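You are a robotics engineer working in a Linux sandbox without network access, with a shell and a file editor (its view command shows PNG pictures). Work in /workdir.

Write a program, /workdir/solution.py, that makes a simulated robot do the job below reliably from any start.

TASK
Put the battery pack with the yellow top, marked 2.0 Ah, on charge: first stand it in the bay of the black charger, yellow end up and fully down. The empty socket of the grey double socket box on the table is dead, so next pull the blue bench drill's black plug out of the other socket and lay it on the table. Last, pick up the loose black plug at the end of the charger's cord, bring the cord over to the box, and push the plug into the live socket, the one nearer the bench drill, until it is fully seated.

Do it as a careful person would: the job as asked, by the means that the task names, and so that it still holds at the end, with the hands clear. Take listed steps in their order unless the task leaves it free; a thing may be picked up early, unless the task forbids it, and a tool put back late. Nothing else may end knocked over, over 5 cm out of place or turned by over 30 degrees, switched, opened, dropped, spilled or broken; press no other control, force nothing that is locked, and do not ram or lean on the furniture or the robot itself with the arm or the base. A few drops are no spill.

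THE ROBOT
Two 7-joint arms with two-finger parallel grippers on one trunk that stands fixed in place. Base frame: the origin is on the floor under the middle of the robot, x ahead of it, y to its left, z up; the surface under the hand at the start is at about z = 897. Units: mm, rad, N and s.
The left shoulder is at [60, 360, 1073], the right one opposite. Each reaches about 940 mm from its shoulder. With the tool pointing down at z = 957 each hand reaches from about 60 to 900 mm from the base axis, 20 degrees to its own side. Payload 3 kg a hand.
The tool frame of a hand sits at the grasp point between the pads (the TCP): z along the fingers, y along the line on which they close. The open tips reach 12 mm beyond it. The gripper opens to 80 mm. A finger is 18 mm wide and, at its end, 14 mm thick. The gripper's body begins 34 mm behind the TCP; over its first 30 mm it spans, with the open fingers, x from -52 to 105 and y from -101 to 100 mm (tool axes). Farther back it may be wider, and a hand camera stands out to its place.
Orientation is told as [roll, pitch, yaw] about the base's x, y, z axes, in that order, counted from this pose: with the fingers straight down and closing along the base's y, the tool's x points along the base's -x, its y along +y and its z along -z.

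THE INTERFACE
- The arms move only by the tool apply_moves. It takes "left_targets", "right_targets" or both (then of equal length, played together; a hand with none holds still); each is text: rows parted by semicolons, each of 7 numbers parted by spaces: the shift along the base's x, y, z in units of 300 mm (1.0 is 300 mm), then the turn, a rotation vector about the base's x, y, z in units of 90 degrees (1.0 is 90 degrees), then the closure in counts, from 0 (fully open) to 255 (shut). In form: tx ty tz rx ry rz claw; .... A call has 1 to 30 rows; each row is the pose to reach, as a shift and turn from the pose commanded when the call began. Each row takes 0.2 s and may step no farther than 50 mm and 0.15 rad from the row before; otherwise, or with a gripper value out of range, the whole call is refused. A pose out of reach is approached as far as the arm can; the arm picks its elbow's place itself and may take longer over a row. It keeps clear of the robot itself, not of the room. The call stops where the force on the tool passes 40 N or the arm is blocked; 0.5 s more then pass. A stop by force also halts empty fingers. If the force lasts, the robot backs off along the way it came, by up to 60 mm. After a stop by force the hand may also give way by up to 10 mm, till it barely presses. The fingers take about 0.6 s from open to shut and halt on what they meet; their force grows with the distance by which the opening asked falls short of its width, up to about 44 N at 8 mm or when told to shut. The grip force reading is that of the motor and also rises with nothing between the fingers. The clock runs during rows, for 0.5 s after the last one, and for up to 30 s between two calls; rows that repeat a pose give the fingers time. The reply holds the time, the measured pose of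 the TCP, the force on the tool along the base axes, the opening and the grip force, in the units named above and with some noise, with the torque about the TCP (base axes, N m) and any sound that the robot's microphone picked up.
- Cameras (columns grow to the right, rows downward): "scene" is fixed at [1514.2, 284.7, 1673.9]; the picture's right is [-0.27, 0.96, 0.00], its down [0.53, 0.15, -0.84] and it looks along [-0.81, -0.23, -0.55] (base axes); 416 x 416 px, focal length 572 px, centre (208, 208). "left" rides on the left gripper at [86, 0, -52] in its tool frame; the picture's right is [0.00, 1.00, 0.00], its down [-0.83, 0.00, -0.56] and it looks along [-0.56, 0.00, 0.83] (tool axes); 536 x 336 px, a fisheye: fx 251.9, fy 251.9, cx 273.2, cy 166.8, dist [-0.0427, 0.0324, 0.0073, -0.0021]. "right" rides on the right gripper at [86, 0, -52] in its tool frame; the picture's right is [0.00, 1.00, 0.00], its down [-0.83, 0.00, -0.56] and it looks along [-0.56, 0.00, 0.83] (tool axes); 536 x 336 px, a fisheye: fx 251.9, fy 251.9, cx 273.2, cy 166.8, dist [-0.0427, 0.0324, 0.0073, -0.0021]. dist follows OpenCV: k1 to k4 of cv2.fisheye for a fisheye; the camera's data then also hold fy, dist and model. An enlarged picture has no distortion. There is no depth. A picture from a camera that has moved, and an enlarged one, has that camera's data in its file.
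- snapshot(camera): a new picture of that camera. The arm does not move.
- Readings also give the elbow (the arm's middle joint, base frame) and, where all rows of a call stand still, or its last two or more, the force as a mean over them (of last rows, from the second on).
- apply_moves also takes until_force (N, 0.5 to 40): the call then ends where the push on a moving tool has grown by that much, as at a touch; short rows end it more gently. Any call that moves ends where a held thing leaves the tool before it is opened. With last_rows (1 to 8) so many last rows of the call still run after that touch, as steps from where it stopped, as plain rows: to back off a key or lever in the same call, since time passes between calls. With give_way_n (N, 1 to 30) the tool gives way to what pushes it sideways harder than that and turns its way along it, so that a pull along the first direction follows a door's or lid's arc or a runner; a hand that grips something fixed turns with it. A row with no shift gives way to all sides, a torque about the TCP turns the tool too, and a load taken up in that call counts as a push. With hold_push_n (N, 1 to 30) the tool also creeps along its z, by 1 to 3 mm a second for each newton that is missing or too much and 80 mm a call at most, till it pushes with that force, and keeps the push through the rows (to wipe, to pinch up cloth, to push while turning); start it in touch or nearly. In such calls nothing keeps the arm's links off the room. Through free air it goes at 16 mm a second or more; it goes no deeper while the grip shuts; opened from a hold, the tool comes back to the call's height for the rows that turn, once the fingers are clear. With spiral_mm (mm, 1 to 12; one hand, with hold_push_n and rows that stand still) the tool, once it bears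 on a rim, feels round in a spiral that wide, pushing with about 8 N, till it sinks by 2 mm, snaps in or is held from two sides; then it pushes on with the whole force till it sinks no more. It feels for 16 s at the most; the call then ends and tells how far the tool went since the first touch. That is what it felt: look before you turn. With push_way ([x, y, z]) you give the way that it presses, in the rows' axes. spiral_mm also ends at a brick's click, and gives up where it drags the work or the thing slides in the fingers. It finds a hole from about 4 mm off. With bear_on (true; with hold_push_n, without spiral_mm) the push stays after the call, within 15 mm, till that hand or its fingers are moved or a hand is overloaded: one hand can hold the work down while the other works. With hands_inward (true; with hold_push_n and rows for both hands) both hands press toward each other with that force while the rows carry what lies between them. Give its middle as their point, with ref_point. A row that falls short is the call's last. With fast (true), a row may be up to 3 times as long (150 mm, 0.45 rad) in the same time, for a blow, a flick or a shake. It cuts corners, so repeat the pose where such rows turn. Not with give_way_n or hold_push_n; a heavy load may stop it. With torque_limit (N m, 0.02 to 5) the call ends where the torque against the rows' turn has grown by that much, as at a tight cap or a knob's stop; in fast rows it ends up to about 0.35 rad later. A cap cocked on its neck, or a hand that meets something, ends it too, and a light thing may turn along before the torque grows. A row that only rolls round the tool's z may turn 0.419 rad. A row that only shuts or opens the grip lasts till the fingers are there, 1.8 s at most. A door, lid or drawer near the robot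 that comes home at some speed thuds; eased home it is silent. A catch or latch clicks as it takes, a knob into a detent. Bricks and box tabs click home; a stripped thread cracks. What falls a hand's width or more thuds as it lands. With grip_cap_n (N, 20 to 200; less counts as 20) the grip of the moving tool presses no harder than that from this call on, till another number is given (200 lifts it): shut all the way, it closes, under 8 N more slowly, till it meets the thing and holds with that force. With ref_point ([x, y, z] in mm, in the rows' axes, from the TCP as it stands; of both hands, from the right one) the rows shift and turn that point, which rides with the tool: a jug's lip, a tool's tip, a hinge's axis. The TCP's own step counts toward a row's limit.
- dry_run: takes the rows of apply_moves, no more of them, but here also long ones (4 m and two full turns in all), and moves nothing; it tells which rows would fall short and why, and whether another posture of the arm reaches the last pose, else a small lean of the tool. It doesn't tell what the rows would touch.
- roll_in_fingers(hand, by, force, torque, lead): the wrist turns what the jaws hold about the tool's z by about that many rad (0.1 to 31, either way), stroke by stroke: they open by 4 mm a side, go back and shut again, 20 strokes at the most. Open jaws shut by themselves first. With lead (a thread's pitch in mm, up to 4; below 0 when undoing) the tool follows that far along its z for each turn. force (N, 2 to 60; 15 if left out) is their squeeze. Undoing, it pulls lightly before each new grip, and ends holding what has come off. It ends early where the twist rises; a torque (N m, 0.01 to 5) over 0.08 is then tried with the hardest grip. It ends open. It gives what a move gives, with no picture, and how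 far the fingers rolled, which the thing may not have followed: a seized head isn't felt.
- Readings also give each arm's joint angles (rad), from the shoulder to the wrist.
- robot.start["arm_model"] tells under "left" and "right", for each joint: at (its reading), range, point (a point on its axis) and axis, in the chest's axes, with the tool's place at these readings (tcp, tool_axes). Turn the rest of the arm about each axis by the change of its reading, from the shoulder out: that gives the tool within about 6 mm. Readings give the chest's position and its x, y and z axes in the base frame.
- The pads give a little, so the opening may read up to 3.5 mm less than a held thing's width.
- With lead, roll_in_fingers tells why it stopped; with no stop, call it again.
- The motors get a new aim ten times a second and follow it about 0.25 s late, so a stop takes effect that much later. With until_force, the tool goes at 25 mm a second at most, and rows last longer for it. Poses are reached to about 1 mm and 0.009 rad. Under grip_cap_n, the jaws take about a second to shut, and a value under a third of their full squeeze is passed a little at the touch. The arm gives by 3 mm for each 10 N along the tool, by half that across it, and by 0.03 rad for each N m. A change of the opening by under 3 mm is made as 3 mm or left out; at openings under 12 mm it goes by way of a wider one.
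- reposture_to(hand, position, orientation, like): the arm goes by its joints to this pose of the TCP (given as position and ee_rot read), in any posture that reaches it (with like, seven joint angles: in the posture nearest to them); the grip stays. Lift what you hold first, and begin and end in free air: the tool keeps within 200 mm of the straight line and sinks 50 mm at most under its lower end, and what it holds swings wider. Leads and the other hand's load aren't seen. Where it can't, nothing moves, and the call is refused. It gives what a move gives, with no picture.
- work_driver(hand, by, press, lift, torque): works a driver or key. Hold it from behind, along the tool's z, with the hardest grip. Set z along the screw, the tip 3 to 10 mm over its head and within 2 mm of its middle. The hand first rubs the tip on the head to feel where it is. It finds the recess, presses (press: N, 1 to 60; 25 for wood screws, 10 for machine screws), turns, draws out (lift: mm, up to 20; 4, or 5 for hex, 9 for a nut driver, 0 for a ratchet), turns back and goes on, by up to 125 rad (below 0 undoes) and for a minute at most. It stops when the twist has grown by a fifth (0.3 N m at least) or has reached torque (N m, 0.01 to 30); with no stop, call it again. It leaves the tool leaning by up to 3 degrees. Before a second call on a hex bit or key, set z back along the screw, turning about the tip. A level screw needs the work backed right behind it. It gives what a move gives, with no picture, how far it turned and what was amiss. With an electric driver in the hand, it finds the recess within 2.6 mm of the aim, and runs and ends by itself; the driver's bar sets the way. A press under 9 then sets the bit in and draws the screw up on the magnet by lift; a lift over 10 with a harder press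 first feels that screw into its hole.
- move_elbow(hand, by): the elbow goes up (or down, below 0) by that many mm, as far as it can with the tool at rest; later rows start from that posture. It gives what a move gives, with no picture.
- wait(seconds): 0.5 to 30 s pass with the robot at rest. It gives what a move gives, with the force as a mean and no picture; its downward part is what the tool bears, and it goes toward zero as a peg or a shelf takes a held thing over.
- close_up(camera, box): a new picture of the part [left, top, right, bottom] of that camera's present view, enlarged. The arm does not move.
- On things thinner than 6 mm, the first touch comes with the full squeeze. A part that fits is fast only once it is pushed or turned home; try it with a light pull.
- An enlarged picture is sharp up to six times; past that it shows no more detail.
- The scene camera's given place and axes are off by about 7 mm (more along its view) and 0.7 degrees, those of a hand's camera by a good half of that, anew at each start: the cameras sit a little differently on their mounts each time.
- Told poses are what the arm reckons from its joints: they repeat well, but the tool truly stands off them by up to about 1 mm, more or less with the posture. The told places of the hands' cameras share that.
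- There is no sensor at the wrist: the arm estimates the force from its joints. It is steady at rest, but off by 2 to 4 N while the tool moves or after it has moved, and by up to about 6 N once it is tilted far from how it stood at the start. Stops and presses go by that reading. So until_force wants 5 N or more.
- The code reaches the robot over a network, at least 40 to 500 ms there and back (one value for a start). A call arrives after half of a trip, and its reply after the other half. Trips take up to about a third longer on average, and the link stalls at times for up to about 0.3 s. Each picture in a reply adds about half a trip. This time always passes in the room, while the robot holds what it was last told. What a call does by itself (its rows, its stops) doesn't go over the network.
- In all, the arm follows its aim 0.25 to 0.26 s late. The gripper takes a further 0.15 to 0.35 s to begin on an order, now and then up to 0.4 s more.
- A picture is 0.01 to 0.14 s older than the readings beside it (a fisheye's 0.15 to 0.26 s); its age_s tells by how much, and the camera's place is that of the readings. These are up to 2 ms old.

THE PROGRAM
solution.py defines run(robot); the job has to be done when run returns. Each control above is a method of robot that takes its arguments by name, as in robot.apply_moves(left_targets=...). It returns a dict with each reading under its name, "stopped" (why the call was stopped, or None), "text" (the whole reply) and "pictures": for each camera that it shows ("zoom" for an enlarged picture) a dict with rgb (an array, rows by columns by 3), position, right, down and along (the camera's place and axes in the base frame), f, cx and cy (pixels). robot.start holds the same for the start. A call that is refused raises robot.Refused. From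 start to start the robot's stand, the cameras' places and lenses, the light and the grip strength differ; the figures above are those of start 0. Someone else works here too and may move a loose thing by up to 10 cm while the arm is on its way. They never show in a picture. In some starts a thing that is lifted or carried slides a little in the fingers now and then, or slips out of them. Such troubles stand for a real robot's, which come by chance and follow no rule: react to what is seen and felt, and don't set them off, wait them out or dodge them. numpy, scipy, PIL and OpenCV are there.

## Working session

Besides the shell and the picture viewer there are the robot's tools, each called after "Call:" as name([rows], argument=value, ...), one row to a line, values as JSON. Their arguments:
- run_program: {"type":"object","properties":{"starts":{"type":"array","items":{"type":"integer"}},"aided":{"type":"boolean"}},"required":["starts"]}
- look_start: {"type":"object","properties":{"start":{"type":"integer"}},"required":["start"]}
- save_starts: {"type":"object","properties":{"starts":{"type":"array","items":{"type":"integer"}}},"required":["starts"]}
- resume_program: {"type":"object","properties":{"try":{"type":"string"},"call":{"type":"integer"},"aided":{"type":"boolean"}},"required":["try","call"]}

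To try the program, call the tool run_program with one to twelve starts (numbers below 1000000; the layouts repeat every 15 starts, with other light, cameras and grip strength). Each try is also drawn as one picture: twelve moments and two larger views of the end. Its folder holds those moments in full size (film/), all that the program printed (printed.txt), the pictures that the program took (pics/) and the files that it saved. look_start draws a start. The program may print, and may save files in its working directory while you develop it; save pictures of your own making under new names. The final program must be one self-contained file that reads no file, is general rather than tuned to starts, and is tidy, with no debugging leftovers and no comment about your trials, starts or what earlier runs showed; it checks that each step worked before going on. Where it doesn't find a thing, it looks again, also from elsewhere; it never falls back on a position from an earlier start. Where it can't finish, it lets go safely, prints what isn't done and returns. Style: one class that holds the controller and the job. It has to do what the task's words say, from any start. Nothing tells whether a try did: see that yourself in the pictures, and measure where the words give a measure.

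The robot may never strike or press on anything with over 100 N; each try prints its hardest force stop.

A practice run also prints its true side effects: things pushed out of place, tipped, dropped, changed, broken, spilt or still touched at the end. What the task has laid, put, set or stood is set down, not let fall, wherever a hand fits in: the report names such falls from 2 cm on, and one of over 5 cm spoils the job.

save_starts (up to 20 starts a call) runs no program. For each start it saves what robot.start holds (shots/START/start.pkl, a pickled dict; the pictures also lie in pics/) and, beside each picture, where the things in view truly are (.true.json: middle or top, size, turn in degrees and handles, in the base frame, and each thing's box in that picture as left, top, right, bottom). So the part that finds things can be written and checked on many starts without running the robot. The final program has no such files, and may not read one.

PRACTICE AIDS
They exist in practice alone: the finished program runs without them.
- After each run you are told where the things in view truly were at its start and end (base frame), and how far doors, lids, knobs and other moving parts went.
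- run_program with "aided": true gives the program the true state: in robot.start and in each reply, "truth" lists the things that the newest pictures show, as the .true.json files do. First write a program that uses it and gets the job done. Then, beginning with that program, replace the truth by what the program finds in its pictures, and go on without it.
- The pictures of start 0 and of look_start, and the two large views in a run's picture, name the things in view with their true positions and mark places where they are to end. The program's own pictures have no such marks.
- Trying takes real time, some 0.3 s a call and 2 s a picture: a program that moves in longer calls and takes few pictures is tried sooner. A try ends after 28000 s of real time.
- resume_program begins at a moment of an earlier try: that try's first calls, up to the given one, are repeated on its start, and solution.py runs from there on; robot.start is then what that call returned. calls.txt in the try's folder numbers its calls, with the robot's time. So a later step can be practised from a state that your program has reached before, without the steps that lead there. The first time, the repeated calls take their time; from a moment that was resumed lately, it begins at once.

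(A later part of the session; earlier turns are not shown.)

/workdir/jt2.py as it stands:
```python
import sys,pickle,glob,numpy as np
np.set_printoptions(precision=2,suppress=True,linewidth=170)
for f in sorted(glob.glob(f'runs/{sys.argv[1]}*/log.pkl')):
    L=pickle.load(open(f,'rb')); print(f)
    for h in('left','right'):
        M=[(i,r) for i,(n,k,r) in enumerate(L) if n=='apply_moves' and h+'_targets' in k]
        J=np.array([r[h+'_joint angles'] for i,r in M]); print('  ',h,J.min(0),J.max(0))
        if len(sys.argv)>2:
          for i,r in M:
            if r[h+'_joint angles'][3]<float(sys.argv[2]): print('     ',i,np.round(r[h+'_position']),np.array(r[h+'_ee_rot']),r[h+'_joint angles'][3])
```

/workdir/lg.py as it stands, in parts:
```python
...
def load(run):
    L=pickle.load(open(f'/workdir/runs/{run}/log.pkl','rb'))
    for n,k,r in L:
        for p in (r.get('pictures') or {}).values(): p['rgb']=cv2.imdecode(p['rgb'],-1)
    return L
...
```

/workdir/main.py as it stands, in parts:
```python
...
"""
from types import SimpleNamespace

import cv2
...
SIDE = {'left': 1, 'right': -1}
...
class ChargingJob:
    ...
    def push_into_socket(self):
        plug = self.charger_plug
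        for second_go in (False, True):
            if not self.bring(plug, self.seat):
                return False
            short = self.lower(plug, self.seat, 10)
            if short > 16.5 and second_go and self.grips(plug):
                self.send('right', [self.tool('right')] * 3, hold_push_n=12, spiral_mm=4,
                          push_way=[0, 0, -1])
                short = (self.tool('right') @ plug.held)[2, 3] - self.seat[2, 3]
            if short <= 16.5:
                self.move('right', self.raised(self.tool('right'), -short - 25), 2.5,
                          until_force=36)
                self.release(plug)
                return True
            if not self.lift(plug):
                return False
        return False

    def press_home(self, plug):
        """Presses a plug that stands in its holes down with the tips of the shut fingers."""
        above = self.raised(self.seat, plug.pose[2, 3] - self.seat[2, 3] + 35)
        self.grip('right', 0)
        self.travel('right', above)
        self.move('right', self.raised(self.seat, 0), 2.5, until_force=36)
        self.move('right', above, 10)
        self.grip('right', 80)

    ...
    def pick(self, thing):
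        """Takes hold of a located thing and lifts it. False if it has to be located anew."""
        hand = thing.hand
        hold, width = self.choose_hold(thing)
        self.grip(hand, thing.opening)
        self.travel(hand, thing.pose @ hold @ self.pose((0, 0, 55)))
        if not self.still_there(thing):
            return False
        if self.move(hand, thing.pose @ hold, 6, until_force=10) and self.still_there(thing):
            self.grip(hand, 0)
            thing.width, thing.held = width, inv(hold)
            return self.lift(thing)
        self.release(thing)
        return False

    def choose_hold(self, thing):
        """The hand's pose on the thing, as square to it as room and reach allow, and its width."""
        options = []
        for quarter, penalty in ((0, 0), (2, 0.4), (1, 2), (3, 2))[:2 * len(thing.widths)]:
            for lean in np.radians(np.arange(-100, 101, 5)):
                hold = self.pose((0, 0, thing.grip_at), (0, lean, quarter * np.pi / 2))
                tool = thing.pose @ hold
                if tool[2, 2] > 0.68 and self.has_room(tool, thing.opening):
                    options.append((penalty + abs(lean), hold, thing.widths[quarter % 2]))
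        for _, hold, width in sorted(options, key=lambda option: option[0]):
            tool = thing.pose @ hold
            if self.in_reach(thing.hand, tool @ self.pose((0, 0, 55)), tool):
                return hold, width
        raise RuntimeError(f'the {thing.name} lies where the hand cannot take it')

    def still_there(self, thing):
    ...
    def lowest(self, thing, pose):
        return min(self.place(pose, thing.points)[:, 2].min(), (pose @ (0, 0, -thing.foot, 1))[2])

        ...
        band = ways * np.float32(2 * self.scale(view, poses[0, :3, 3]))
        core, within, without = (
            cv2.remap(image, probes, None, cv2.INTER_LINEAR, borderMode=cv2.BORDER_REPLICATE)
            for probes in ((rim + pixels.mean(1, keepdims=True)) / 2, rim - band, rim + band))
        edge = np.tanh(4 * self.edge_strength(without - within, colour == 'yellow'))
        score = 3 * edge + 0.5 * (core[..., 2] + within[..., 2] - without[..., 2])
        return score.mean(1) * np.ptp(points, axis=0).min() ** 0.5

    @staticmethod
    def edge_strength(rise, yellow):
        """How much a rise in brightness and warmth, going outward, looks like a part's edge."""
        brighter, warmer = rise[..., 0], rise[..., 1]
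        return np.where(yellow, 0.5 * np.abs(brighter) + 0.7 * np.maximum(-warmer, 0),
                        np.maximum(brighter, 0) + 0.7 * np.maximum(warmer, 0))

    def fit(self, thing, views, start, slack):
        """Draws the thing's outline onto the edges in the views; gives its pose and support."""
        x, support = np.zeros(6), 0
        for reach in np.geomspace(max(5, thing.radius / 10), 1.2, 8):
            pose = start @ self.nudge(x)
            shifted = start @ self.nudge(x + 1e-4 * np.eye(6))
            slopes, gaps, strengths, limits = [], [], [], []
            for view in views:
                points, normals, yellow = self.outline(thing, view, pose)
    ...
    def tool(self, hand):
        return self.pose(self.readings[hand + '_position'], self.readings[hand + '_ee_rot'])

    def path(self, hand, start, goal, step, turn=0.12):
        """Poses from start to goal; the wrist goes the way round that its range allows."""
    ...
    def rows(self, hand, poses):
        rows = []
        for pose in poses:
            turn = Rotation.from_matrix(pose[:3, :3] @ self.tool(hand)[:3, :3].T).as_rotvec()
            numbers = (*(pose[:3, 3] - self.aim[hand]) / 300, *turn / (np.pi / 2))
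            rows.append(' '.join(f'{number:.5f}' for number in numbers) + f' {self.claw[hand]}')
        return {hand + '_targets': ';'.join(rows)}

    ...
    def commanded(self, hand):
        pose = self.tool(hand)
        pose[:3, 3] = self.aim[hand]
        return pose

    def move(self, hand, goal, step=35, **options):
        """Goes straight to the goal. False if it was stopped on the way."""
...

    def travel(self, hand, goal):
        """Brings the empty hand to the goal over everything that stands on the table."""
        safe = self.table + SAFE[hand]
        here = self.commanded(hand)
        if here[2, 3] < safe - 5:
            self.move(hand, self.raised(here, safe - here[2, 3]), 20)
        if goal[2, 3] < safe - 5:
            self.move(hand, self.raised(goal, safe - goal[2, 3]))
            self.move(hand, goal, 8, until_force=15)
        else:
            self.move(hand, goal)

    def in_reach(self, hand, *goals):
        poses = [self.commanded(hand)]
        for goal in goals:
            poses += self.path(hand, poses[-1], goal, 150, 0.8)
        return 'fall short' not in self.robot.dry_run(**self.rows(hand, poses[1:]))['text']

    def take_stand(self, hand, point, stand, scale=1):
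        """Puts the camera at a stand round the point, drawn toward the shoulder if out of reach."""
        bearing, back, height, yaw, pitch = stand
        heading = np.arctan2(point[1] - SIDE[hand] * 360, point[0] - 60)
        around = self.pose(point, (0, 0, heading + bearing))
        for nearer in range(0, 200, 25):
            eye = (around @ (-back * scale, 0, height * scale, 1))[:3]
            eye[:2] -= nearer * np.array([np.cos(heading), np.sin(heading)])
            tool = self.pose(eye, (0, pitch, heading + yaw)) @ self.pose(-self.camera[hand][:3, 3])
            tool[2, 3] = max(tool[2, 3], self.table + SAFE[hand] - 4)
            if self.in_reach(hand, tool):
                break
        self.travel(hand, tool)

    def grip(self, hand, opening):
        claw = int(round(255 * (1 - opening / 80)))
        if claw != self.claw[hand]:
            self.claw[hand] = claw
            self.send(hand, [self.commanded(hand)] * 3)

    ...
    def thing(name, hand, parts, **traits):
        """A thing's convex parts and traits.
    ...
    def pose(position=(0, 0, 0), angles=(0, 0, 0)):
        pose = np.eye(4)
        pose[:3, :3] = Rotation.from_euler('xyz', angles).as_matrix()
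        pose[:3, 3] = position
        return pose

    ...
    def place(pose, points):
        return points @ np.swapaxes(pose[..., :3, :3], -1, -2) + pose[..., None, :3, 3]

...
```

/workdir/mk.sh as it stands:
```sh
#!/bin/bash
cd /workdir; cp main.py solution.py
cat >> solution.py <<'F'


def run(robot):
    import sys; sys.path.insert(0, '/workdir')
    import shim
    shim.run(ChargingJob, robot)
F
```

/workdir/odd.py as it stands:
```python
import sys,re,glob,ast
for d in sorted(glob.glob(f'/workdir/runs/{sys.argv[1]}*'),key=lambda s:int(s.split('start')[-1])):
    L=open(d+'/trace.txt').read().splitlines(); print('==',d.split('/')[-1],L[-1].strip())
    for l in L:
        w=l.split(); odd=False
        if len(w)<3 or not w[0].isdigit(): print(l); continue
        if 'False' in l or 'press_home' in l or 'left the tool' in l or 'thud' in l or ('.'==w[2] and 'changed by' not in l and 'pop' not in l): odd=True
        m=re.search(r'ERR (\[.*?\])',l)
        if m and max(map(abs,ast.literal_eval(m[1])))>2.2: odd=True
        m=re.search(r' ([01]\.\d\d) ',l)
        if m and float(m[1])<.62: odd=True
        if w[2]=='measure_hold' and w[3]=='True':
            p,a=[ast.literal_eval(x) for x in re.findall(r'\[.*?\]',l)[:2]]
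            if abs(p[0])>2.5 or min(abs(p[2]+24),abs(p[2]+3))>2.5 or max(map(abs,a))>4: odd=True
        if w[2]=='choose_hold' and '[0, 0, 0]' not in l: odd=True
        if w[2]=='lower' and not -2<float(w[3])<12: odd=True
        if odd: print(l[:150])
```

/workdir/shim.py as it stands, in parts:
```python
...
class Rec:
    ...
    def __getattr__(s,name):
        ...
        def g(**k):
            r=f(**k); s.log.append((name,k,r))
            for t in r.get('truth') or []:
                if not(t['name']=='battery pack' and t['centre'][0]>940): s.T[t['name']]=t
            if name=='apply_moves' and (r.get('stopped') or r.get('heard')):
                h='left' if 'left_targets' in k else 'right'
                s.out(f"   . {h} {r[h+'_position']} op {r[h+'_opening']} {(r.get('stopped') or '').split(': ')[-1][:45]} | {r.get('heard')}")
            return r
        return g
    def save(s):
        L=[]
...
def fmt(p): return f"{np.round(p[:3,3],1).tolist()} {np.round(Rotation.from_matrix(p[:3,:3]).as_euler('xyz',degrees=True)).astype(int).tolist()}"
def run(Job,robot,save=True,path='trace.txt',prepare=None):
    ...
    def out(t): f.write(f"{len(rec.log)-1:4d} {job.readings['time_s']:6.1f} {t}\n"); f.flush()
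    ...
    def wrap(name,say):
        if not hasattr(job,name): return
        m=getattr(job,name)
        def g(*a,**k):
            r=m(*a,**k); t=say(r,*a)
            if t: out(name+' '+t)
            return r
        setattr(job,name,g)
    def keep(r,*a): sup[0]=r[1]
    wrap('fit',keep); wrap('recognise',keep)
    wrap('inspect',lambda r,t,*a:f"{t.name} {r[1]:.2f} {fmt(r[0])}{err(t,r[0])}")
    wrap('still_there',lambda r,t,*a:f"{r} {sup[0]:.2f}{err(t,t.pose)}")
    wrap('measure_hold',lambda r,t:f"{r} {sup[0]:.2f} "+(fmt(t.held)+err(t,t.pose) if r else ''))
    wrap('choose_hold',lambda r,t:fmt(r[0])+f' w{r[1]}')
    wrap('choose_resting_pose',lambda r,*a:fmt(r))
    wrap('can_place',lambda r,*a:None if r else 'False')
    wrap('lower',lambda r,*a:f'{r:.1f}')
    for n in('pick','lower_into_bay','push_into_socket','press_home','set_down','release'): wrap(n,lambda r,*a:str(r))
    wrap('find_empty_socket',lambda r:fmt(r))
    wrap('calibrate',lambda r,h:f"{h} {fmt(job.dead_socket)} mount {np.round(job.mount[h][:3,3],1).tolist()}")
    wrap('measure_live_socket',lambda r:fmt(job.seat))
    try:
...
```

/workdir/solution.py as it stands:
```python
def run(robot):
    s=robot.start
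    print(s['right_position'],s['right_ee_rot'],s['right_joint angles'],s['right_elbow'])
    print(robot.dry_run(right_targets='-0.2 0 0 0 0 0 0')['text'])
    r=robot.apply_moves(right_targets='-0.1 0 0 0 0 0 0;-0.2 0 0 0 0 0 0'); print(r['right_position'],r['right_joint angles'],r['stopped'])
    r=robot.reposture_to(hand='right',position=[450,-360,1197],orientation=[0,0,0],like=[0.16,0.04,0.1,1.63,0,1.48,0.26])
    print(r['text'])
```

```bash
cd /workdir; python - <<'E'
s=open('main.py').read()
def rep(a,b):
    global s
    assert s.count(a)==1,(a,s.count(a))
    s=s.replace(a,b)
rep("from types import SimpleNamespace\n","from contextlib import suppress\nfrom types import SimpleNamespace\n")
rep("""        else:
            self.move(hand, goal)

    def in_reach(self, hand, *goals):
        poses = [self.commanded(hand)]
        for goal in goals:
            poses += self.path(hand, poses[-1], goal, 150, 0.8)
""","""        else:
            self.move(hand, goal)
        if goal[2, 3] > self.table + 260:
            self.restore_posture(hand, goal)

    def restore_posture(self, hand, goal):
        \"\"\"Brings an elbow that has strayed, or is straight, back toward its first place.\"\"\"
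        first, now = (state[hand + '_joint angles'] for state in (self.robot.start, self.readings))
        if abs(now[2] - first[2]) > 0.7 or now[3] < 0.6:
            angles = Rotation.from_matrix(goal[:3, :3]).as_euler('xyz')
            with suppress(self.robot.Refused):
                self.readings = self.robot.reposture_to(hand=hand, position=goal[:3, 3].tolist(),
                                                        orientation=angles.tolist(), like=first)
                self.aim[hand] = self.tool(hand)[:3, 3]

    def in_reach(self, hand, *goals, spare=5):
        \"\"\"Whether the arm reaches the goals in turn, with so much to spare before it is straight.\"\"\"
        poses = [self.commanded(hand)]
        for goal in goals:
            farther = self.pose(spare * self.outward(hand, goal[:3, 3])) @ goal
            poses += self.path(hand, poses[-1], farther, 150, 0.8)
""")
rep("""        heading = np.arctan2(point[1] - SIDE[hand] * 360, point[0] - 60)
        around""","""        outward = self.outward(hand, point)
        heading = np.arctan2(outward[1], outward[0])
        around""")
rep("""            eye = (around @ (-back * scale, 0, height * scale, 1))[:3]
            eye[:2] -= nearer * np.array([np.cos(heading), np.sin(heading)])
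""","""            eye = (around @ (-back * scale, 0, height * scale, 1))[:3] - nearer * outward
""")
rep("if self.in_reach(hand, tool):","if self.in_reach(hand, tool, spare=20):")
rep("""    @staticmethod
    def raised(pose, height):""","""    @staticmethod
    def outward(hand, point):
        \"\"\"The level direction from the hand's shoulder to the point.\"\"\"
        way = np.array([point[0] - 60, point[1] - SIDE[hand] * 360, 0])
        return way / norm(way)

    @staticmethod
    def raised(pose, height):""")
rep("""        hold, width = self.choose_hold(thing)
""","""        hold, width = self.choose_hold(thing)
        if hold is None:
            return False
""")
rep("""        raise RuntimeError(f'the {thing.name} lies where the hand cannot take it')
""","""        return None, None
""")
open('main.py','w').write(s)
s=open('shim.py').read()
s=s.replace("wrap('choose_hold',lambda r,t:fmt(r[0])+f' w{r[1]}')","wrap('choose_hold',lambda r,t:'False' if r[0] is None else fmt(r[0])+f' w{r[1]}')")
s=s.replace("""            return r
        return g
    def save""","""            if name=='reposture_to': s.out(f"   reposture {k['hand']} {r[k['hand']+'_joint angles']}")
            return r
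        return g
    def save""")
open('shim.py','w').write(s)
E
./mk.sh
```

```text
(no output)
```

Call:
run_program(starts=[18,19,20,21,22,23,24,25,26], aided=true)

```text
start 18: the program ran to its end; ended at 318 s after 200 calls; force stops 0; side effects: none; picture: runs/014_start18/film.png
truly, at the start (base frame, mm): battery pack middle [510.0, 270.0, 943.0], turned 90.0 degrees; charger bay top [680.0, 170.0, 918.0], turned 90.0 degrees; drill plug middle [800.0, -140.0, 955.0], turned -90.0 degrees; charger plug middle [533.0, -69.0, 919.0], turned 91.0 degrees; socket middle [800.0, -140.0, 940.0], turned 90.0 degrees; battery charger middle [697.0, 170.0, 922.0], turned 90.0 degrees; charger cord middle [536.0, 12.0, 905.0]; drill cord middle [770.0, -244.0, 966.0]; wooden mallet middle [690.0, -430.0, 927.0], turned -180.0 degrees
truly, at the end (base frame, mm): battery pack middle [682.0, 170.0, 963.0], turned 90.0 degrees; charger bay top [680.0, 170.0, 918.0], turned 90.0 degrees; drill plug middle [692.0, -200.0, 918.0], turned -81.0 degrees; charger plug middle [800.0, -140.0, 955.0], turned -90.0 degrees; socket middle [800.0, -140.0, 940.0], turned 90.0 degrees; wooden mallet middle [690.0, -430.0, 927.0], turned -180.0 degrees; drill cord middle [721.0, -292.0, 969.0]; safety goggles middle [550.0, 650.0, 934.0], turned 90.0 degrees; battery charger middle [697.0, 170.0, 922.0], turned 90.0 degrees
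Done: the battery pack is on charge.

start 19: the program ran to its end; ended at 302 s after 195 calls; force stops 0; side effects: none; picture: runs/014_start19/film.png
truly, at the start (base frame, mm): battery pack middle [460.0, 270.0, 943.0], turned 90.0 degrees; charger bay top [630.0, 170.0, 918.0], turned 90.0 degrees; drill plug middle [750.0, -140.0, 955.0], turned -90.0 degrees; charger plug middle [483.0, -69.0, 919.0], turned 91.0 degrees; socket middle [750.0, -140.0, 940.0], turned 90.0 degrees; battery charger middle [647.0, 170.0, 922.0], turned 90.0 degrees; drill cord middle [720.0, -244.0, 966.0]; wooden mallet middle [640.0, -430.0, 927.0], turned -180.0 degrees; wood oil beaker middle [900.0, 290.0, 967.0], turned 99.0 degrees; brush pot middle [890.0, 430.0, 952.0], turned 114.0 degrees; safety goggles middle [500.0, 650.0, 934.0], turned 90.0 degrees; charger cord middle [486.0, 12.0, 905.0]
truly, at the end (base frame, mm): battery pack middle [629.0, 170.0, 963.0], turned 90.0 degrees; charger bay top [630.0, 170.0, 918.0], turned 90.0 degrees; drill plug middle [648.0, -199.0, 918.0], turned -84.0 degrees; charger plug middle [750.0, -140.0, 955.0], turned -90.0 degrees; socket middle [750.0, -140.0, 940.0], turned 90.0 degrees; wooden mallet middle [640.0, -430.0, 927.0], turned -180.0 degrees; drill cord middle [671.0, -287.0, 969.0]; battery charger middle [647.0, 170.0, 922.0], turned 90.0 degrees; safety goggles middle [500.0, 650.0, 934.0], turned 90.0 degrees
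Done: the battery pack is on charge.

start 20: the program ran to its end; ended at 272 s after 196 calls; force stops 1, the hardest at 40 N; side effects: none; picture: runs/014_start20/film.png
truly, at the start (base frame, mm): battery pack middle [460.0, 320.0, 943.0], turned 90.0 degrees; charger bay top [630.0, 220.0, 918.0], turned 90.0 degrees; drill plug middle [750.0, -90.0, 955.0], turned -90.0 degrees; charger plug middle [483.0, -19.0, 919.0], turned 91.0 degrees; socket middle [750.0, -90.0, 940.0], turned 90.0 degrees; drill cord middle [720.0, -194.0, 966.0]; battery charger middle [647.0, 220.0, 922.0], turned 90.0 degrees; wooden mallet middle [640.0, -380.0, 927.0], turned -180.0 degrees; charger cord middle [486.0, 62.0, 905.0]
truly, at the end (base frame, mm): battery pack middle [632.0, 221.0, 963.0], turned 90.0 degrees; charger bay top [630.0, 220.0, 918.0], turned 90.0 degrees; drill plug middle [643.0, -154.0, 918.0], turned -86.0 degrees; charger plug middle [750.0, -90.0, 955.0], turned -90.0 degrees; socket middle [750.0, -90.0, 940.0], turned 90.0 degrees; wooden mallet middle [640.0, -380.0, 927.0], turned -180.0 degrees; drill cord middle [669.0, -237.0, 969.0]; battery charger middle [647.0, 220.0, 922.0], turned 90.0 degrees; charger cord middle [528.0, 54.0, 916.0]; safety goggles middle [500.0, 700.0, 934.0], turned 90.0 degrees
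Done: the battery pack is on charge.

start 21: the program ran to its end; ended at 345 s after 200 calls; force stops 0; side effects: none; picture: runs/014_start21/film.png
truly, at the start (base frame, mm): battery pack middle [510.0, 270.0, 943.0], turned 90.0 degrees; charger bay top [680.0, 170.0, 918.0], turned 90.0 degrees; drill plug middle [800.0, -140.0, 955.0], turned -90.0 degrees; charger plug middle [533.0, -69.0, 919.0], turned 91.0 degrees; socket middle [800.0, -140.0, 940.0], turned 90.0 degrees; drill cord middle [770.0, -245.0, 966.0]; wooden mallet middle [690.0, -430.0, 927.0], turned 180.0 degrees; battery charger middle [697.0, 170.0, 922.0], turned 90.0 degrees; charger cord middle [536.0, 12.0, 905.0]
truly, at the end (base frame, mm): battery pack middle [682.0, 170.0, 963.0], turned 90.0 degrees; charger bay top [680.0, 170.0, 918.0], turned 90.0 degrees; drill plug middle [697.0, -198.0, 918.0], turned -82.0 degrees; charger plug middle [800.0, -140.0, 955.0], turned -90.0 degrees; socket middle [800.0, -140.0, 940.0], turned 90.0 degrees; wooden mallet middle [690.0, -430.0, 927.0], turned 180.0 degrees; drill cord middle [722.0, -289.0, 969.0]; safety goggles middle [550.0, 650.0, 934.0], turned 90.0 degrees; battery charger middle [697.0, 170.0, 922.0], turned 90.0 degrees
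Done: the battery pack is on charge.

start 22: the program ran to its end; ended at 264 s after 197 calls; force stops 0; side effects: none; picture: runs/014_start22/film.png
truly, at the start (base frame, mm): battery pack middle [460.0, 270.0, 943.0], turned 90.0 degrees; charger bay top [630.0, 170.0, 918.0], turned 90.0 degrees; drill plug middle [750.0, -140.0, 955.0], turned -90.0 degrees; charger plug middle [483.0, -69.0, 919.0], turned 91.0 degrees; socket middle [750.0, -140.0, 940.0], turned 90.0 degrees; drill cord middle [720.0, -244.0, 966.0]; wooden mallet middle [640.0, -430.0, 927.0], turned -180.0 degrees; battery charger middle [647.0, 170.0, 922.0], turned 90.0 degrees; charger cord middle [486.0, 12.0, 905.0]; wood oil beaker middle [900.0, 290.0, 967.0], turned 99.0 degrees; brush pot middle [890.0, 430.0, 952.0], turned 114.0 degrees
truly, at the end (base frame, mm): battery pack middle [631.0, 170.0, 963.0], turned 90.0 degrees; charger bay top [630.0, 170.0, 918.0], turned 90.0 degrees; drill plug middle [648.0, -199.0, 918.0], turned -85.0 degrees; charger plug middle [750.0, -139.0, 955.0], turned -90.0 degrees; socket middle [750.0, -140.0, 940.0], turned 90.0 degrees; wooden mallet middle [640.0, -430.0, 927.0], turned -180.0 degrees; drill cord middle [671.0, -286.0, 969.0]; battery charger middle [647.0, 170.0, 922.0], turned 90.0 degrees; safety goggles middle [500.0, 650.0, 934.0], turned 90.0 degrees
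Done: the battery pack is on charge.

start 23: the program ran to its end; ended at 284 s after 197 calls; force stops 1, the hardest at 40 N; side effects: none; picture: runs/014_start23/film.png
truly, at the start (base frame, mm): battery pack middle [460.0, 320.0, 943.0], turned 90.0 degrees; charger bay top [630.0, 220.0, 918.0], turned 90.0 degrees; drill plug middle [750.0, -90.0, 955.0], turned -90.0 degrees; charger plug middle [483.0, -19.0, 919.0], turned 91.0 degrees; socket middle [750.0, -90.0, 940.0], turned 90.0 degrees; drill cord middle [720.0, -194.0, 966.0]; battery charger middle [647.0, 220.0, 922.0], turned 90.0 degrees; wooden mallet middle [640.0, -380.0, 927.0], turned -180.0 degrees; charger cord middle [486.0, 62.0, 905.0]
truly, at the end (base frame, mm): battery pack middle [629.0, 220.0, 963.0], turned 90.0 degrees; charger bay top [630.0, 220.0, 918.0], turned 90.0 degrees; drill plug middle [646.0, -150.0, 918.0], turned -85.0 degrees; charger plug middle [750.0, -90.0, 955.0], turned -90.0 degrees; socket middle [750.0, -90.0, 940.0], turned 90.0 degrees; wooden mallet middle [640.0, -380.0, 927.0], turned -180.0 degrees; drill cord middle [670.0, -237.0, 969.0]; battery charger middle [647.0, 220.0, 922.0], turned 90.0 degrees; charger cord middle [528.0, 55.0, 916.0]; safety goggles middle [500.0, 700.0, 934.0], turned 90.0 degrees
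Done: the battery pack is on charge.

start 24: the program ran to its end; ended at 257 s after 201 calls; force stops 0; side effects: none; picture: runs/014_start24/film.png
truly, at the start (base frame, mm): battery pack middle [510.0, 270.0, 943.0], turned 90.0 degrees; charger bay top [680.0, 170.0, 918.0], turned 90.0 degrees; drill plug middle [800.0, -140.0, 955.0], turned -90.0 degrees; charger plug middle [533.0, -69.0, 919.0], turned 91.0 degrees; socket middle [800.0, -140.0, 940.0], turned 90.0 degrees; battery charger middle [697.0, 170.0, 922.0], turned 90.0 degrees; charger cord middle [536.0, 12.0, 905.0]; drill cord middle [770.0, -244.0, 966.0]; wooden mallet middle [690.0, -430.0, 927.0], turned -180.0 degrees
truly, at the end (base frame, mm): battery pack middle [681.0, 170.0, 963.0], turned 90.0 degrees; charger bay top [680.0, 170.0, 918.0], turned 90.0 degrees; drill plug middle [698.0, -199.0, 918.0], turned -85.0 degrees; charger plug middle [800.0, -140.0, 955.0], turned -90.0 degrees; socket middle [800.0, -140.0, 940.0], turned 90.0 degrees; wooden mallet middle [690.0, -430.0, 927.0], turned -180.0 degrees; drill cord middle [721.0, -285.0, 969.0]; battery charger middle [697.0, 170.0, 922.0], turned 90.0 degrees; safety goggles middle [550.0, 650.0, 934.0], turned 90.0 degrees
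Done: the battery pack is on charge.

start 25: the program ran to its end; ended at 440 s after 259 calls; force stops 1, the hardest at 40 N; side effects: none; picture: runs/014_start25/film.png
truly, at the start (base frame, mm): battery pack middle [460.0, 270.0, 943.0], turned 90.0 degrees; charger bay top [630.0, 170.0, 918.0], turned 90.0 degrees; drill plug middle [750.0, -140.0, 955.0], turned -90.0 degrees; charger plug middle [483.0, -69.0, 919.0], turned 91.0 degrees; socket middle [750.0, -140.0, 940.0], turned 90.0 degrees; drill cord middle [720.0, -245.0, 966.0]; wooden mallet middle [640.0, -430.0, 927.0], turned 180.0 degrees; battery charger middle [647.0, 170.0, 922.0], turned 90.0 degrees; charger cord middle [486.0, 12.0, 905.0]
truly, at the end (base frame, mm): battery pack middle [631.0, 170.0, 963.0], turned 90.0 degrees; charger bay top [630.0, 170.0, 918.0], turned 90.0 degrees; drill plug middle [649.0, -198.0, 918.0], turned -85.0 degrees; charger plug middle [750.0, -140.0, 955.0], turned -90.0 degrees; socket middle [750.0, -140.0, 940.0], turned 90.0 degrees; wooden mallet middle [640.0, -430.0, 927.0], turned 180.0 degrees; drill cord middle [672.0, -286.0, 969.0]; battery charger middle [647.0, 170.0, 922.0], turned 90.0 degrees; safety goggles middle [500.0, 650.0, 934.0], turned 90.0 degrees
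Done: the battery pack is on charge.

start 26: the program ran to its end; ended at 349 s after 197 calls; force stops 0; side effects: none; picture: runs/014_start26/film.png
truly, at the start (base frame, mm): battery pack middle [460.0, 320.0, 943.0], turned 90.0 degrees; charger bay top [630.0, 220.0, 918.0], turned 90.0 degrees; drill plug middle [750.0, -90.0, 955.0], turned -90.0 degrees; charger plug middle [483.0, -19.0, 919.0], turned 91.0 degrees; socket middle [750.0, -90.0, 940.0], turned 90.0 degrees; drill cord middle [720.0, -194.0, 966.0]; wooden mallet middle [640.0, -380.0, 927.0], turned -180.0 degrees; battery charger middle [647.0, 220.0, 922.0], turned 90.0 degrees; charger cord middle [486.0, 62.0, 905.0]
truly, at the end (base frame, mm): battery pack middle [629.0, 220.0, 963.0], turned 91.0 degrees; charger bay top [630.0, 220.0, 918.0], turned 90.0 degrees; drill plug middle [647.0, -149.0, 918.0], turned -85.0 degrees; charger plug middle [750.0, -90.0, 955.0], turned -90.0 degrees; socket middle [750.0, -90.0, 940.0], turned 90.0 degrees; wooden mallet middle [640.0, -380.0, 927.0], turned -180.0 degrees; drill cord middle [670.0, -236.0, 969.0]; battery charger middle [647.0, 220.0, 922.0], turned 90.0 degrees; charger cord middle [528.0, 54.0, 916.0]; safety goggles middle [500.0, 700.0, 934.0], turned 90.0 degrees
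Done: the battery pack is on charge.
```

```bash
cd /workdir; python odd.py 014; python jt2.py 014; grep -h -A1 "push_into\|snap" runs/014*/trace.txt | grep "snap\|\. right" | cut -c1-140; grep -h "lower " runs/014*/trace.txt | awk '{printf $4" "}'
```

```text
== 014_start18 200  318.2 end
== 014_start19 195  302.1 end
== 014_start20 196  272.3 end
 171  233.2 measure_hold True 0.91 [-7.5, -0.2, -21.0] [0, 11, 0] ERR [-0.6, 0.4, -1.4] tilt 15 yaw 57.0
 174  240.0 measure_hold True 0.84 [-7.2, -0.1, -20.4] [0, 10, 0] ERR [0.6, -0.5, -1.4] tilt 0 yaw -90.0
 177  245.3    . right [754.0, -89.9, 984.2] op 34.8 the force on the tool passed its limit at 40  | snap
== 014_start21 200  345.2 end
 130  215.8 measure_hold True 0.76 [0.8, -0.0, -3.3] [0, -1, 0] ERR [0.7, 0.2, -2.4] tilt 1 yaw -90.0
 171  292.0 measure_hold True 0.84 [1.5, -0.1, -4.1] [0, -1, 0] ERR [-2.7, 1.2, -1.7] tilt 15 yaw 59.0
 178  306.4    . right [800.6, -139.7, 965.7] op 35.7  | snap
== 014_start22 197  263.7 end
 178  234.1    . right [749.6, -139.4, 966.2] op 35.8  | snap
== 014_start23 197  284.2 end
 177  253.5    . right [750.3, -90.0, 966.6] op 35.5  | snap
 179  260.1    . right [750.0, -89.8, 964.0] op 59.7 the force on the tool passed its limit at 40  | None
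== 014_start24 201  256.9 end
 179  227.8    . right [799.4, -139.3, 965.5] op 35.7  | snap
== 014_start25 259  440.2 end
  64  103.9 still_there False 0.19 ERR [-85.0, -12.3, 0.2] tilt 0 yaw 89.0
  64  103.9 pick False
  97  156.6    . left [545.0, 282.3, 1022.1] op 0.0 the held thing left the tool; the commanded p | None
  99  163.7 measure_hold False 0.71 
  99  163.7 pick False
 234  391.1 measure_hold True 0.80 [1.4, 0.0, -4.1] [0, 0, 0] ERR [-0.8, 2.3, -0.4] tilt 15 yaw 41.0
 240  404.1    . right [750.5, -139.4, 966.5] op 35.5  | snap
 242  411.1    . right [750.0, -139.6, 964.0] op 59.7 the force on the tool passed its limit at 40  | None
== 014_start26 197  348.7 end
  91  153.8 inspect charger 0.61 [630.2, 221.1, 897.9] [0, 0, 0] ERR [0.5, 1.1, 0.4] tilt 0 yaw 90.0
 176  311.0 lower 12.2
runs/014_start18/log.pkl
   left [-0.3  -0.55 -0.15  1.2  -0.7   0.75 -1.05] [0.33 0.84 1.07 2.5  0.16 1.41 1.37]
   right [-0.64 -0.56 -0.03  0.83 -0.5   0.88 -2.09] [0.52 0.93 0.91 2.27 0.14 1.57 1.29]
runs/014_start19/log.pkl
   left [-0.36 -0.56 -0.21  1.48 -0.65  0.73 -1.07] [0.37 0.63 1.01 2.66 0.12 1.41 1.39]
   right [-0.66 -0.56  0.04  1.02 -0.59  0.83 -2.2 ] [0.44 0.73 0.92 2.34 0.46 1.5  1.38]
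runs/014_start20/log.pkl
   left [ 0.01 -0.7  -0.61  1.58 -0.48  0.76 -1.25] [0.88 0.35 0.4  2.67 0.38 1.48 1.32]
   right [-0.42 -0.54 -0.06  0.96 -0.5   0.85 -2.21] [0.62 0.77 0.82 2.28 0.31 1.54 1.31]
runs/014_start21/log.pkl
   left [-0.74 -0.65 -0.04  1.19 -0.94  0.75 -1.08] [0.28 1.04 1.33 2.5  0.38 1.51 1.45]
   right [-0.62 -0.55 -0.04  0.86 -0.5   0.91 -2.14] [0.52 0.93 0.93 2.27 0.14 1.58 1.29]
runs/014_start22/log.pkl
   left [ 0.05 -0.73 -0.66  1.47 -0.42  0.75 -1.22] [1.05 0.43 0.4  2.65 0.33 1.51 1.27]
   right [-0.63 -0.56  0.05  1.04 -0.57  0.81 -2.12] [0.47 0.73 0.88 2.34 0.32 1.51 1.36]
runs/014_start23/log.pkl
   left [-0.25 -0.72 -0.63  1.59 -0.47  0.76 -1.27] [0.87 0.35 0.35 2.67 0.4  1.48 1.31]
   right [-0.41 -0.55 -0.07  0.95 -0.51  0.85 -2.07] [0.63 0.76 0.79 2.28 0.44 1.55 1.31]
runs/014_start24/log.pkl
   left [-0.4  -0.57 -0.12  1.18 -0.77  0.75 -1.05] [0.29 0.89 1.14 2.5  0.2  1.42 1.39]
   right [-0.68 -0.56  0.    0.85 -0.53  0.86 -2.04] [0.49 0.95 0.96 2.28 0.35 1.56 1.29]
runs/014_start25/log.pkl
   left [-0.35 -0.63 -0.58  1.49 -0.64  0.77 -1.06] [0.74 0.62 0.99 2.59 0.13 1.46 1.38]
   right [-0.6  -0.56  0.05  1.03 -0.56  0.78 -2.03] [0.47 0.73 0.85 2.34 0.36 1.5  1.35]
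runs/014_start26/log.pkl
   left [ 0.02 -0.7  -0.63  1.58 -0.47  0.76 -1.26] [0.91 0.36 0.39 2.67 0.39 1.49 1.31]
   right [-0.47 -0.55 -0.03  0.94 -0.52  0.78 -2.  ] [0.6  0.78 0.85 2.27 0.28 1.55 1.32]
 178  283.4    . right [800.1, -139.8, 965.7] op 35.7 the force on the tool changed by as much as w | snap
 176  270.0    . right [749.6, -139.6, 965.7] op 35.7 the force on the tool changed by as much as w | snap
 177  245.3    . right [754.0, -89.9, 984.2] op 34.8 the force on the tool passed its limit at 40  | snap
 178  306.4    . right [800.6, -139.7, 965.7] op 35.7  | snap
 178  234.1    . right [749.6, -139.4, 966.2] op 35.8  | snap
 177  253.5    . right [750.3, -90.0, 966.6] op 35.5  | snap
 179  260.1    . right [750.0, -89.8, 964.0] op 59.7 the force on the tool passed its limit at 40  | None
 179  227.8    . right [799.4, -139.3, 965.5] op 35.7  | snap
 240  404.1    . right [750.5, -139.4, 966.5] op 35.5  | snap
 242  411.1    . right [750.0, -139.6, 964.0] op 59.7 the force on the tool passed its limit at 40  | None
 177  311.0    . right [751.2, -90.0, 965.1] op 35.6 the force on the tool changed by as much as w | snap
-1.1 -0.7 5.0 -0.0 -1.5 5.5 -0.5 -1.1 5.8 -1.2 -1.5 10.8 -0.7 -0.8 8.5 0.3 -1.5 9.9 -0.5 -0.9 11.9 -1.5 -1.2 7.9 0.1 -1.2 12.2 
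```

```bash
cd /workdir; cat > calls.py <<'E'
import sys,pickle,numpy as np
L=pickle.load(open(f'runs/{sys.argv[1]}/log.pkl','rb'))
for i in range(int(sys.argv[2]),int(sys.argv[3])+1):
    n,k,r=L[i]
    if n!='apply_moves': print(i,n); continue
    h='left' if 'left_targets' in k else 'right'; rows=k[h+'_targets'].split(';'); last=np.array(rows[-1].split(),float)
    print(i,r['time_s'],len(rows),np.round(last[:3]*300,1),last[6],{a:b for a,b in k.items() if 'targets' not in a},r[h+'_position'],r[h+'_ee_rot'],r[h+'_ft_force'],r[h+'_opening'],r['stopped'],r.get('heard'))
    if len(sys.argv)>4: print(r['text'])
E
python calls.py 014_start23 175 182; python calls.py 014_start22 176 181; python calls.py 014_start20 175 180; python calls.py 014_start18 176 181;  python calls.py 014_start23 177 177 1
```

```text
175 250.4 4 [ 1.   0.2 -0.1] 255.0 {} [749.1, -90.7, 1006.0] [0.003, -0.026, 0.003] [-0.6, 0.5, -1.1] 35.5 None None
176 253.5 20 [  0.1   0.3 -50.7] 255.0 {'until_force': 10} [750.3, -90.0, 977.0] [0.003, -0.026, 0.0] [0.3, -0.1, -2.4] 35.5 stopped in row 12 (right hand): the force on the tool changed by as much as was asked; the commanded pose now lies on the row's line, as far along as the tool got None
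177 257.6 17 [  0.    0.  -34.9] 255.0 {'until_force': 36} [750.3, -90.0, 966.6] [0.005, -0.038, -0.002] [-6.7, -4.0, 32.7] 35.5 None snap
178 260.1 3 [0. 0. 0.] 64.0 {} [750.3, -90.0, 966.6] [0.004, -0.038, -0.004] [-0.5, 0.7, 1.0] 59.7 None None
179 261.1 7 [-1.7 -0.2 45. ] 64.0 {} [750.0, -89.8, 964.0] [0.0, -0.037, -0.003] [-0.9, 1.2, 0.5] 59.7 stopped in row 2 (right hand): the force on the tool passed its limit at 40 N (the readings are from after the stop); the commanded pose is now the measured one None
180 262.6 3 [0. 0. 0.] 0.0 {} [750.0, -89.8, 964.0] [0.0, -0.037, -0.003] [-0.7, 1.2, -0.4] 79.6 None None
181 dry_run
182 264.8 7 [ 0.   0.  68.3] 0.0 {} [750.2, -90.0, 1032.2] [0.0, -0.037, -0.003] [-1.1, 0.3, -1.2] 79.6 None None
176 231.0 4 [ 1.   0.4 -0.4] 255.0 {} [748.8, -139.2, 1005.1] [-0.002, -0.017, 0.005] [0.2, 0.3, -1.7] 35.8 None None
177 234.1 20 [  0.    0.1 -49.6] 255.0 {'until_force': 10} [749.6, -139.7, 975.8] [-0.002, -0.016, 0.002] [1.6, 0.0, -5.7] 35.8 stopped in row 12 (right hand): the force on the tool changed by as much as was asked; the commanded pose now lies on the row's line, as far along as the tool got None
178 238.1 17 [  0.    0.  -33.5] 255.0 {'until_force': 36} [749.6, -139.4, 966.2] [0.0, -0.03, 0.002] [-8.9, -5.8, 30.8] 35.8 None snap
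179 240.5 3 [0. 0. 0.] 64.0 {} [749.6, -139.4, 966.2] [-0.002, -0.03, 0.0] [0.1, 0.1, -0.2] 59.6 None None
180 242.5 7 [-1.3  0.1 45. ] 64.0 {} [747.4, -138.8, 990.0] [-0.003, -0.017, 0.0] [0.6, -0.1, -0.6] 59.6 None None
181 244.1 3 [0. 0. 0.] 0.0 {} [747.4, -138.8, 990.0] [-0.004, -0.018, 0.008] [0.3, -0.4, -0.2] 79.8 None None
175 241.7 4 [-0.1 -0.1 -0.1] 255.0 {} [753.9, -89.5, 1022.8] [0.003, -0.181, -0.007] [-2.0, 1.4, 0.3] 34.8 None None
176 245.3 20 [ -0.1  -0.1 -50.4] 255.0 {'until_force': 10} [754.2, -90.0, 990.0] [0.007, -0.185, -0.007] [-0.8, 1.8, 0.6] 34.8 stopped in row 15 (right hand): the force on the tool changed by as much as was asked; the commanded pose now lies on the row's line, as far along as the tool got None
177 247.9 16 [  0.    0.  -30.8] 255.0 {'until_force': 36} [754.0, -89.9, 984.2] [0.009, -0.188, -0.007] [0.1, 1.5, -0.6] 34.8 stopped in row 10 (right hand): the force on the tool passed its limit at 40 N (the readings are from after the stop); the commanded pose is now the measured one snap
178 249.6 3 [0. 0. 0.] 64.0 {} [754.8, -90.1, 983.9] [0.009, -0.188, -0.007] [-0.6, 1.7, -0.5] 59.9 None None
179 251.6 7 [-7.9 -0.5 44. ] 64.0 {} [746.7, -90.7, 1027.8] [0.009, -0.188, -0.007] [-0.8, -0.1, -1.9] 59.9 None None
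180 253.2 3 [0. 0. 0.] 0.0 {} [746.8, -90.6, 1027.8] [0.009, -0.188, -0.007] [-0.8, -0.1, -1.9] 79.9 None None
176 279.6 4 [0.6 0.2 0.2] 255.0 {} [799.4, -140.2, 1005.1] [-0.002, -0.014, 0.002] [0.7, 0.9, 2.4] 35.7 None None
177 283.4 20 [ -0.    0.2 -50.6] 255.0 {'until_force': 10} [799.9, -139.6, 971.6] [-0.002, -0.014, -0.004] [1.3, 2.6, 1.1] 35.7 stopped in row 15 (right hand): the force on the tool changed by as much as was asked; the commanded pose now lies on the row's line, as far along as the tool got None
178 287.1 16 [  0.   0. -30.] 255.0 {'until_force': 36} [800.1, -139.8, 965.7] [0.0, -0.026, 0.002] [-3.3, 1.2, 4.3] 35.7 stopped in row 14 (right hand): the force on the tool changed by as much as was asked; the commanded pose now lies on the row's line, as far along as the tool got snap
179 289.3 3 [0. 0. 0.] 64.0 {} [800.0, -139.9, 965.6] [0.0, -0.026, 0.0] [0.6, 2.1, 2.4] 59.7 None None
180 291.5 7 [-1.2 -0.1 44.9] 64.0 {} [799.6, -139.7, 1009.8] [0.0, -0.026, 0.002] [-0.6, 3.3, 2.3] 59.7 None None
181 293.4 3 [0. 0. 0.] 0.0 {} [799.7, -139.8, 1009.8] [0.0, -0.026, 0.0] [-0.5, 3.7, 2.3] 79.6 None None
177 257.6 17 [  0.    0.  -34.9] 255.0 {'until_force': 36} [750.3, -90.0, 966.6] [0.005, -0.038, -0.002] [-6.7, -4.0, 32.7] 35.5 None snap
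time_s: 257.6
left_position: [449.0, 360.0, 1197.7]
left_ee_rot: [-0.003, 0.0, -0.002]
left_ft_force: [0.3, -0.7, -1.0]
left_mean force: [0.42, -0.58, -0.97]
left_wrist_torque: [0.09, -0.26, 0.12]
left_opening: 80.0
left_finger_force: 0.1
left_joint angles: [-0.253, -0.548, 0.195, 2.272, 0.106, 1.41, -0.103]
left_elbow: [-28.2, 321.0, 1385.0]
right_position: [750.3, -90.0, 966.6]
right_ee_rot: [0.005, -0.038, -0.002]
right_ft_force: [-6.7, -4.0, 32.7]
right_mean force: [-6.67, -3.94, 32.89]
right_wrist_torque: [0.06, 0.1, 0.03]
right_opening: 35.5
right_finger_force: 39.1
right_joint angles: [0.309, 0.695, 0.091, 1.332, -0.077, 1.082, 0.414]
right_elbow: [310.1, -272.0, 1263.1]
right joints allow a turn about the tool's z of: [1.92, -4.363]
chest position: [-1.1, 0.0, 1073.2]
chest axes: [[1.0, 0.0, 0.001], [0.0, 1.0, 0.0], [-0.001, 0.0, 1.0]]
heard: snap
```

```bash
cd /workdir; cat > solution.py <<'E'
def run(robot):
    for f in (14,17,20,23,26,29,32):
        r=robot.apply_moves(right_targets=';'.join(f'0 0 {-2.5*i/300:.5f} 0 0 0 255' for i in range(1,13)),until_force=f)
        print(f,r['right_position'],r['right_ft_force'],(r['stopped'] or '')[:60],r.get('heard'))
        if r['stopped'] is None: break
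E
```

```text
(no output)
```

Call:
resume_program(try="014_start23", call=176)

```text
start 23: the program ran to its end; ended at 270 s after 7 calls; force stops 0; side effects: charger plug is still touched; picture: runs/015_start23/film.png
truly, at the start (base frame, mm): battery pack middle [460.0, 320.0, 943.0], turned 90.0 degrees; charger bay top [630.0, 220.0, 918.0], turned 90.0 degrees; drill plug middle [750.0, -90.0, 955.0], turned -90.0 degrees; charger plug middle [483.0, -19.0, 919.0], turned 91.0 degrees; socket middle [750.0, -90.0, 940.0], turned 90.0 degrees; drill cord middle [720.0, -194.0, 966.0]; battery charger middle [647.0, 220.0, 922.0], turned 90.0 degrees; wooden mallet middle [640.0, -380.0, 927.0], turned -180.0 degrees; charger cord middle [486.0, 62.0, 905.0]
truly, at the end (base frame, mm): battery pack middle [629.0, 220.0, 963.0], turned 90.0 degrees; charger bay top [630.0, 220.0, 918.0], turned 90.0 degrees; drill plug middle [646.0, -150.0, 918.0], turned -85.0 degrees; charger plug middle [750.0, -90.0, 955.0], turned -89.0 degrees; socket middle [750.0, -90.0, 940.0], turned 90.0 degrees; drill cord middle [670.0, -237.0, 969.0]; charger cord middle [528.0, 55.0, 916.0]; battery charger middle [647.0, 220.0, 922.0], turned 90.0 degrees; wooden mallet middle [640.0, -380.0, 927.0], turned -180.0 degrees; steel parts dish middle [1130.0, -20.0, 918.0], turned 90.0 degrees; bolt middle [1095.0, 90.0, 906.0], turned 90.0 degrees; bolt middle [1123.0, 90.0, 906.0], turned 94.0 degrees; battery pack middle [1010.0, 260.0, 943.0], turned 115.0 degrees; safety goggles middle [500.0, 700.0, 934.0], turned 90.0 degrees; bolt middle [1151.0, 90.0, 906.0], turned 98.0 degrees
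14 [750.2, -89.7, 972.1] [0.0, 0.4, 0.0] stopped in row 8 (right hand): the force on the tool changed None
17 [750.2, -89.8, 971.7] [1.2, 1.1, -0.7] stopped in row 6 (right hand): the force on the tool changed None
20 [750.2, -89.7, 971.4] [0.3, 1.1, -0.8] stopped in row 7 (right hand): the force on the tool changed None
23 [750.1, -89.5, 971.0] [0.6, 0.7, -0.7] stopped in row 7 (right hand): the force on the tool changed None
26 [750.5, -90.0, 966.6] [2.1, 1.3, -7.6] stopped in row 8 (right hand): the force on the tool changed snap
29 [750.5, -90.0, 966.5] [0.0, 0.2, -1.1] stopped in row 11 (right hand): the force on the tool change None
32 [750.4, -90.0, 966.5] [-1.1, -0.1, -0.2] stopped in row 10 (right hand): the force on the tool change None
```

```bash
cd /workdir; python - <<'E'
s=open('main.py').read()
def rep(a,b):
    global s
    assert s.count(a)==1,(a,s.count(a))
    s=s.replace(a,b)
rep("""                self.move('right', self.raised(self.tool('right'), -short - 25), 2.5,
                          until_force=36)
""","""                self.push_down('right', short + 22)
""")
rep("""        self.move('right', self.raised(self.seat, 0), 2.5, until_force=36)
""","""        self.push_down('right', 35)
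""")
rep("""    def travel(self, hand, goal):""","""    def push_down(self, hand, depth):
        \"\"\"Pushes firmly and straight down, then lets the push off again.\"\"\"
        goal = self.raised(self.tool(hand), -depth)
        if self.move(hand, goal, 2.5, until_force=34):
            self.aim[hand] = goal[:3, 3]
            self.move(hand, self.tool(hand), 10)

    def travel(self, hand, goal):""")
open('main.py','w').write(s)
E
cat > inject.py <<'E'
"""Development only: faults put into a try, by the name of its folder."""
import os, json, numpy as np
def prepare(job):
    plan=json.load(open('/workdir/inject.json')); n=getattr(job.robot._r,'_inj',None)
    key=[k for k in plan if abs(job.robot.start['left_position'][0]-json.load(open('/workdir/keys.json')).get(k,1e9))<1e-6]
    todo=plan[key[0]] if key else {}
    out=job.robot.out; out(f'INJECT {todo}')
    things={'b':job.battery,'d':job.drill_plug,'c':job.charger_plug}
    if 'seat' in todo:
        m=job.measure_live_socket
        def f(): m(); job.seat[:2,3]+=todo['seat']
        job.measure_live_socket=f
    if 'weak' in todo:
        p=job.push_down
        def g(h,d):
            job.push_down=p
        job.push_down=g
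    ch=job.choose_hold; leaned=set()
    def choose(thing):
        hold,w=ch(thing)
        for k,t in things.items():
            if t is thing and 'lean_'+k in todo and k not in leaned and hold is not None:
                leaned.add(k); hold=hold@job.pose(angles=(0,np.radians(todo['lean_'+k]),0))
        return hold,w
    job.choose_hold=choose
    br=job.bring; dropped=set()
    def bring(thing,goal):
        for k,t in things.items():
            if t is thing and 'drop_'+k in todo and k not in dropped:
                dropped.add(k); share,*ang=todo['drop_'+k]; h=thing.hand
                rise=job.table+72-job.lowest(thing,goal)
                P=job.path(h,job.commanded(h),job.raised(goal@np.linalg.inv(thing.held),rise),2)
                tool=P[int(share*(len(P)-1))]
                if ang: tool=tool@job.pose(angles=np.radians(ang))
                job.move(h,tool,20); job.grip(h,80); job.move(h,job.raised(job.tool(h),30),20); job.grip(h,0); out('INJECTED drop '+k)
        return br(thing,goal)
    job.bring=bring
E
cat > mk.sh <<'E'
#!/bin/bash
cd /workdir; cp main.py solution.py
cat >> solution.py <<F


def run(robot):
    import sys; sys.path.insert(0, '/workdir')
    import shim, inject
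    shim.run(ChargingJob, robot, prepare=${1:-None})
F
E
cat > setinj.py <<'E'
import pickle,json,glob
K={}
for f in glob.glob('runs/01[024]_start*/log.pkl'):
    K[f.split('start')[1].split('/')[0]]=pickle.load(open(f,'rb'))[0][2]['left_position'][0]
json.dump(K,open('keys.json','w')); print(K)
E
python setinj.py
cat > inject.json <<'E'
{"18":{"seat":[2.8,0],"drop_d":[0.3]},
 "19":{"weak":1,"drop_b":[0.8]},
 "20":{"lean_c":-22,"drop_b":[0.55]},
 "21":{"drop_c":[0.85],"drop_b":[0.1,0,50,0]},
 "22":{"drop_c":[0.97],"drop_b":[0.93]},
 "23":{"drop_c":[0.5,60,0,0],"drop_b":[0.1,40,0,0]}}
E
./mk.sh inject.prepare
```

```text
{'5': 514.4, '25': 456.2, '21': 515.2, '18': 491.9, '6': 502.8, '22': 568.7, '23': 510.1, '4': 524.6, '2': 516.0, '17': 527.1, '19': 593.7, '3': 608.6, '26': 425.8, '24': 492.3, '20': 488.0, '1': 557.5}
```

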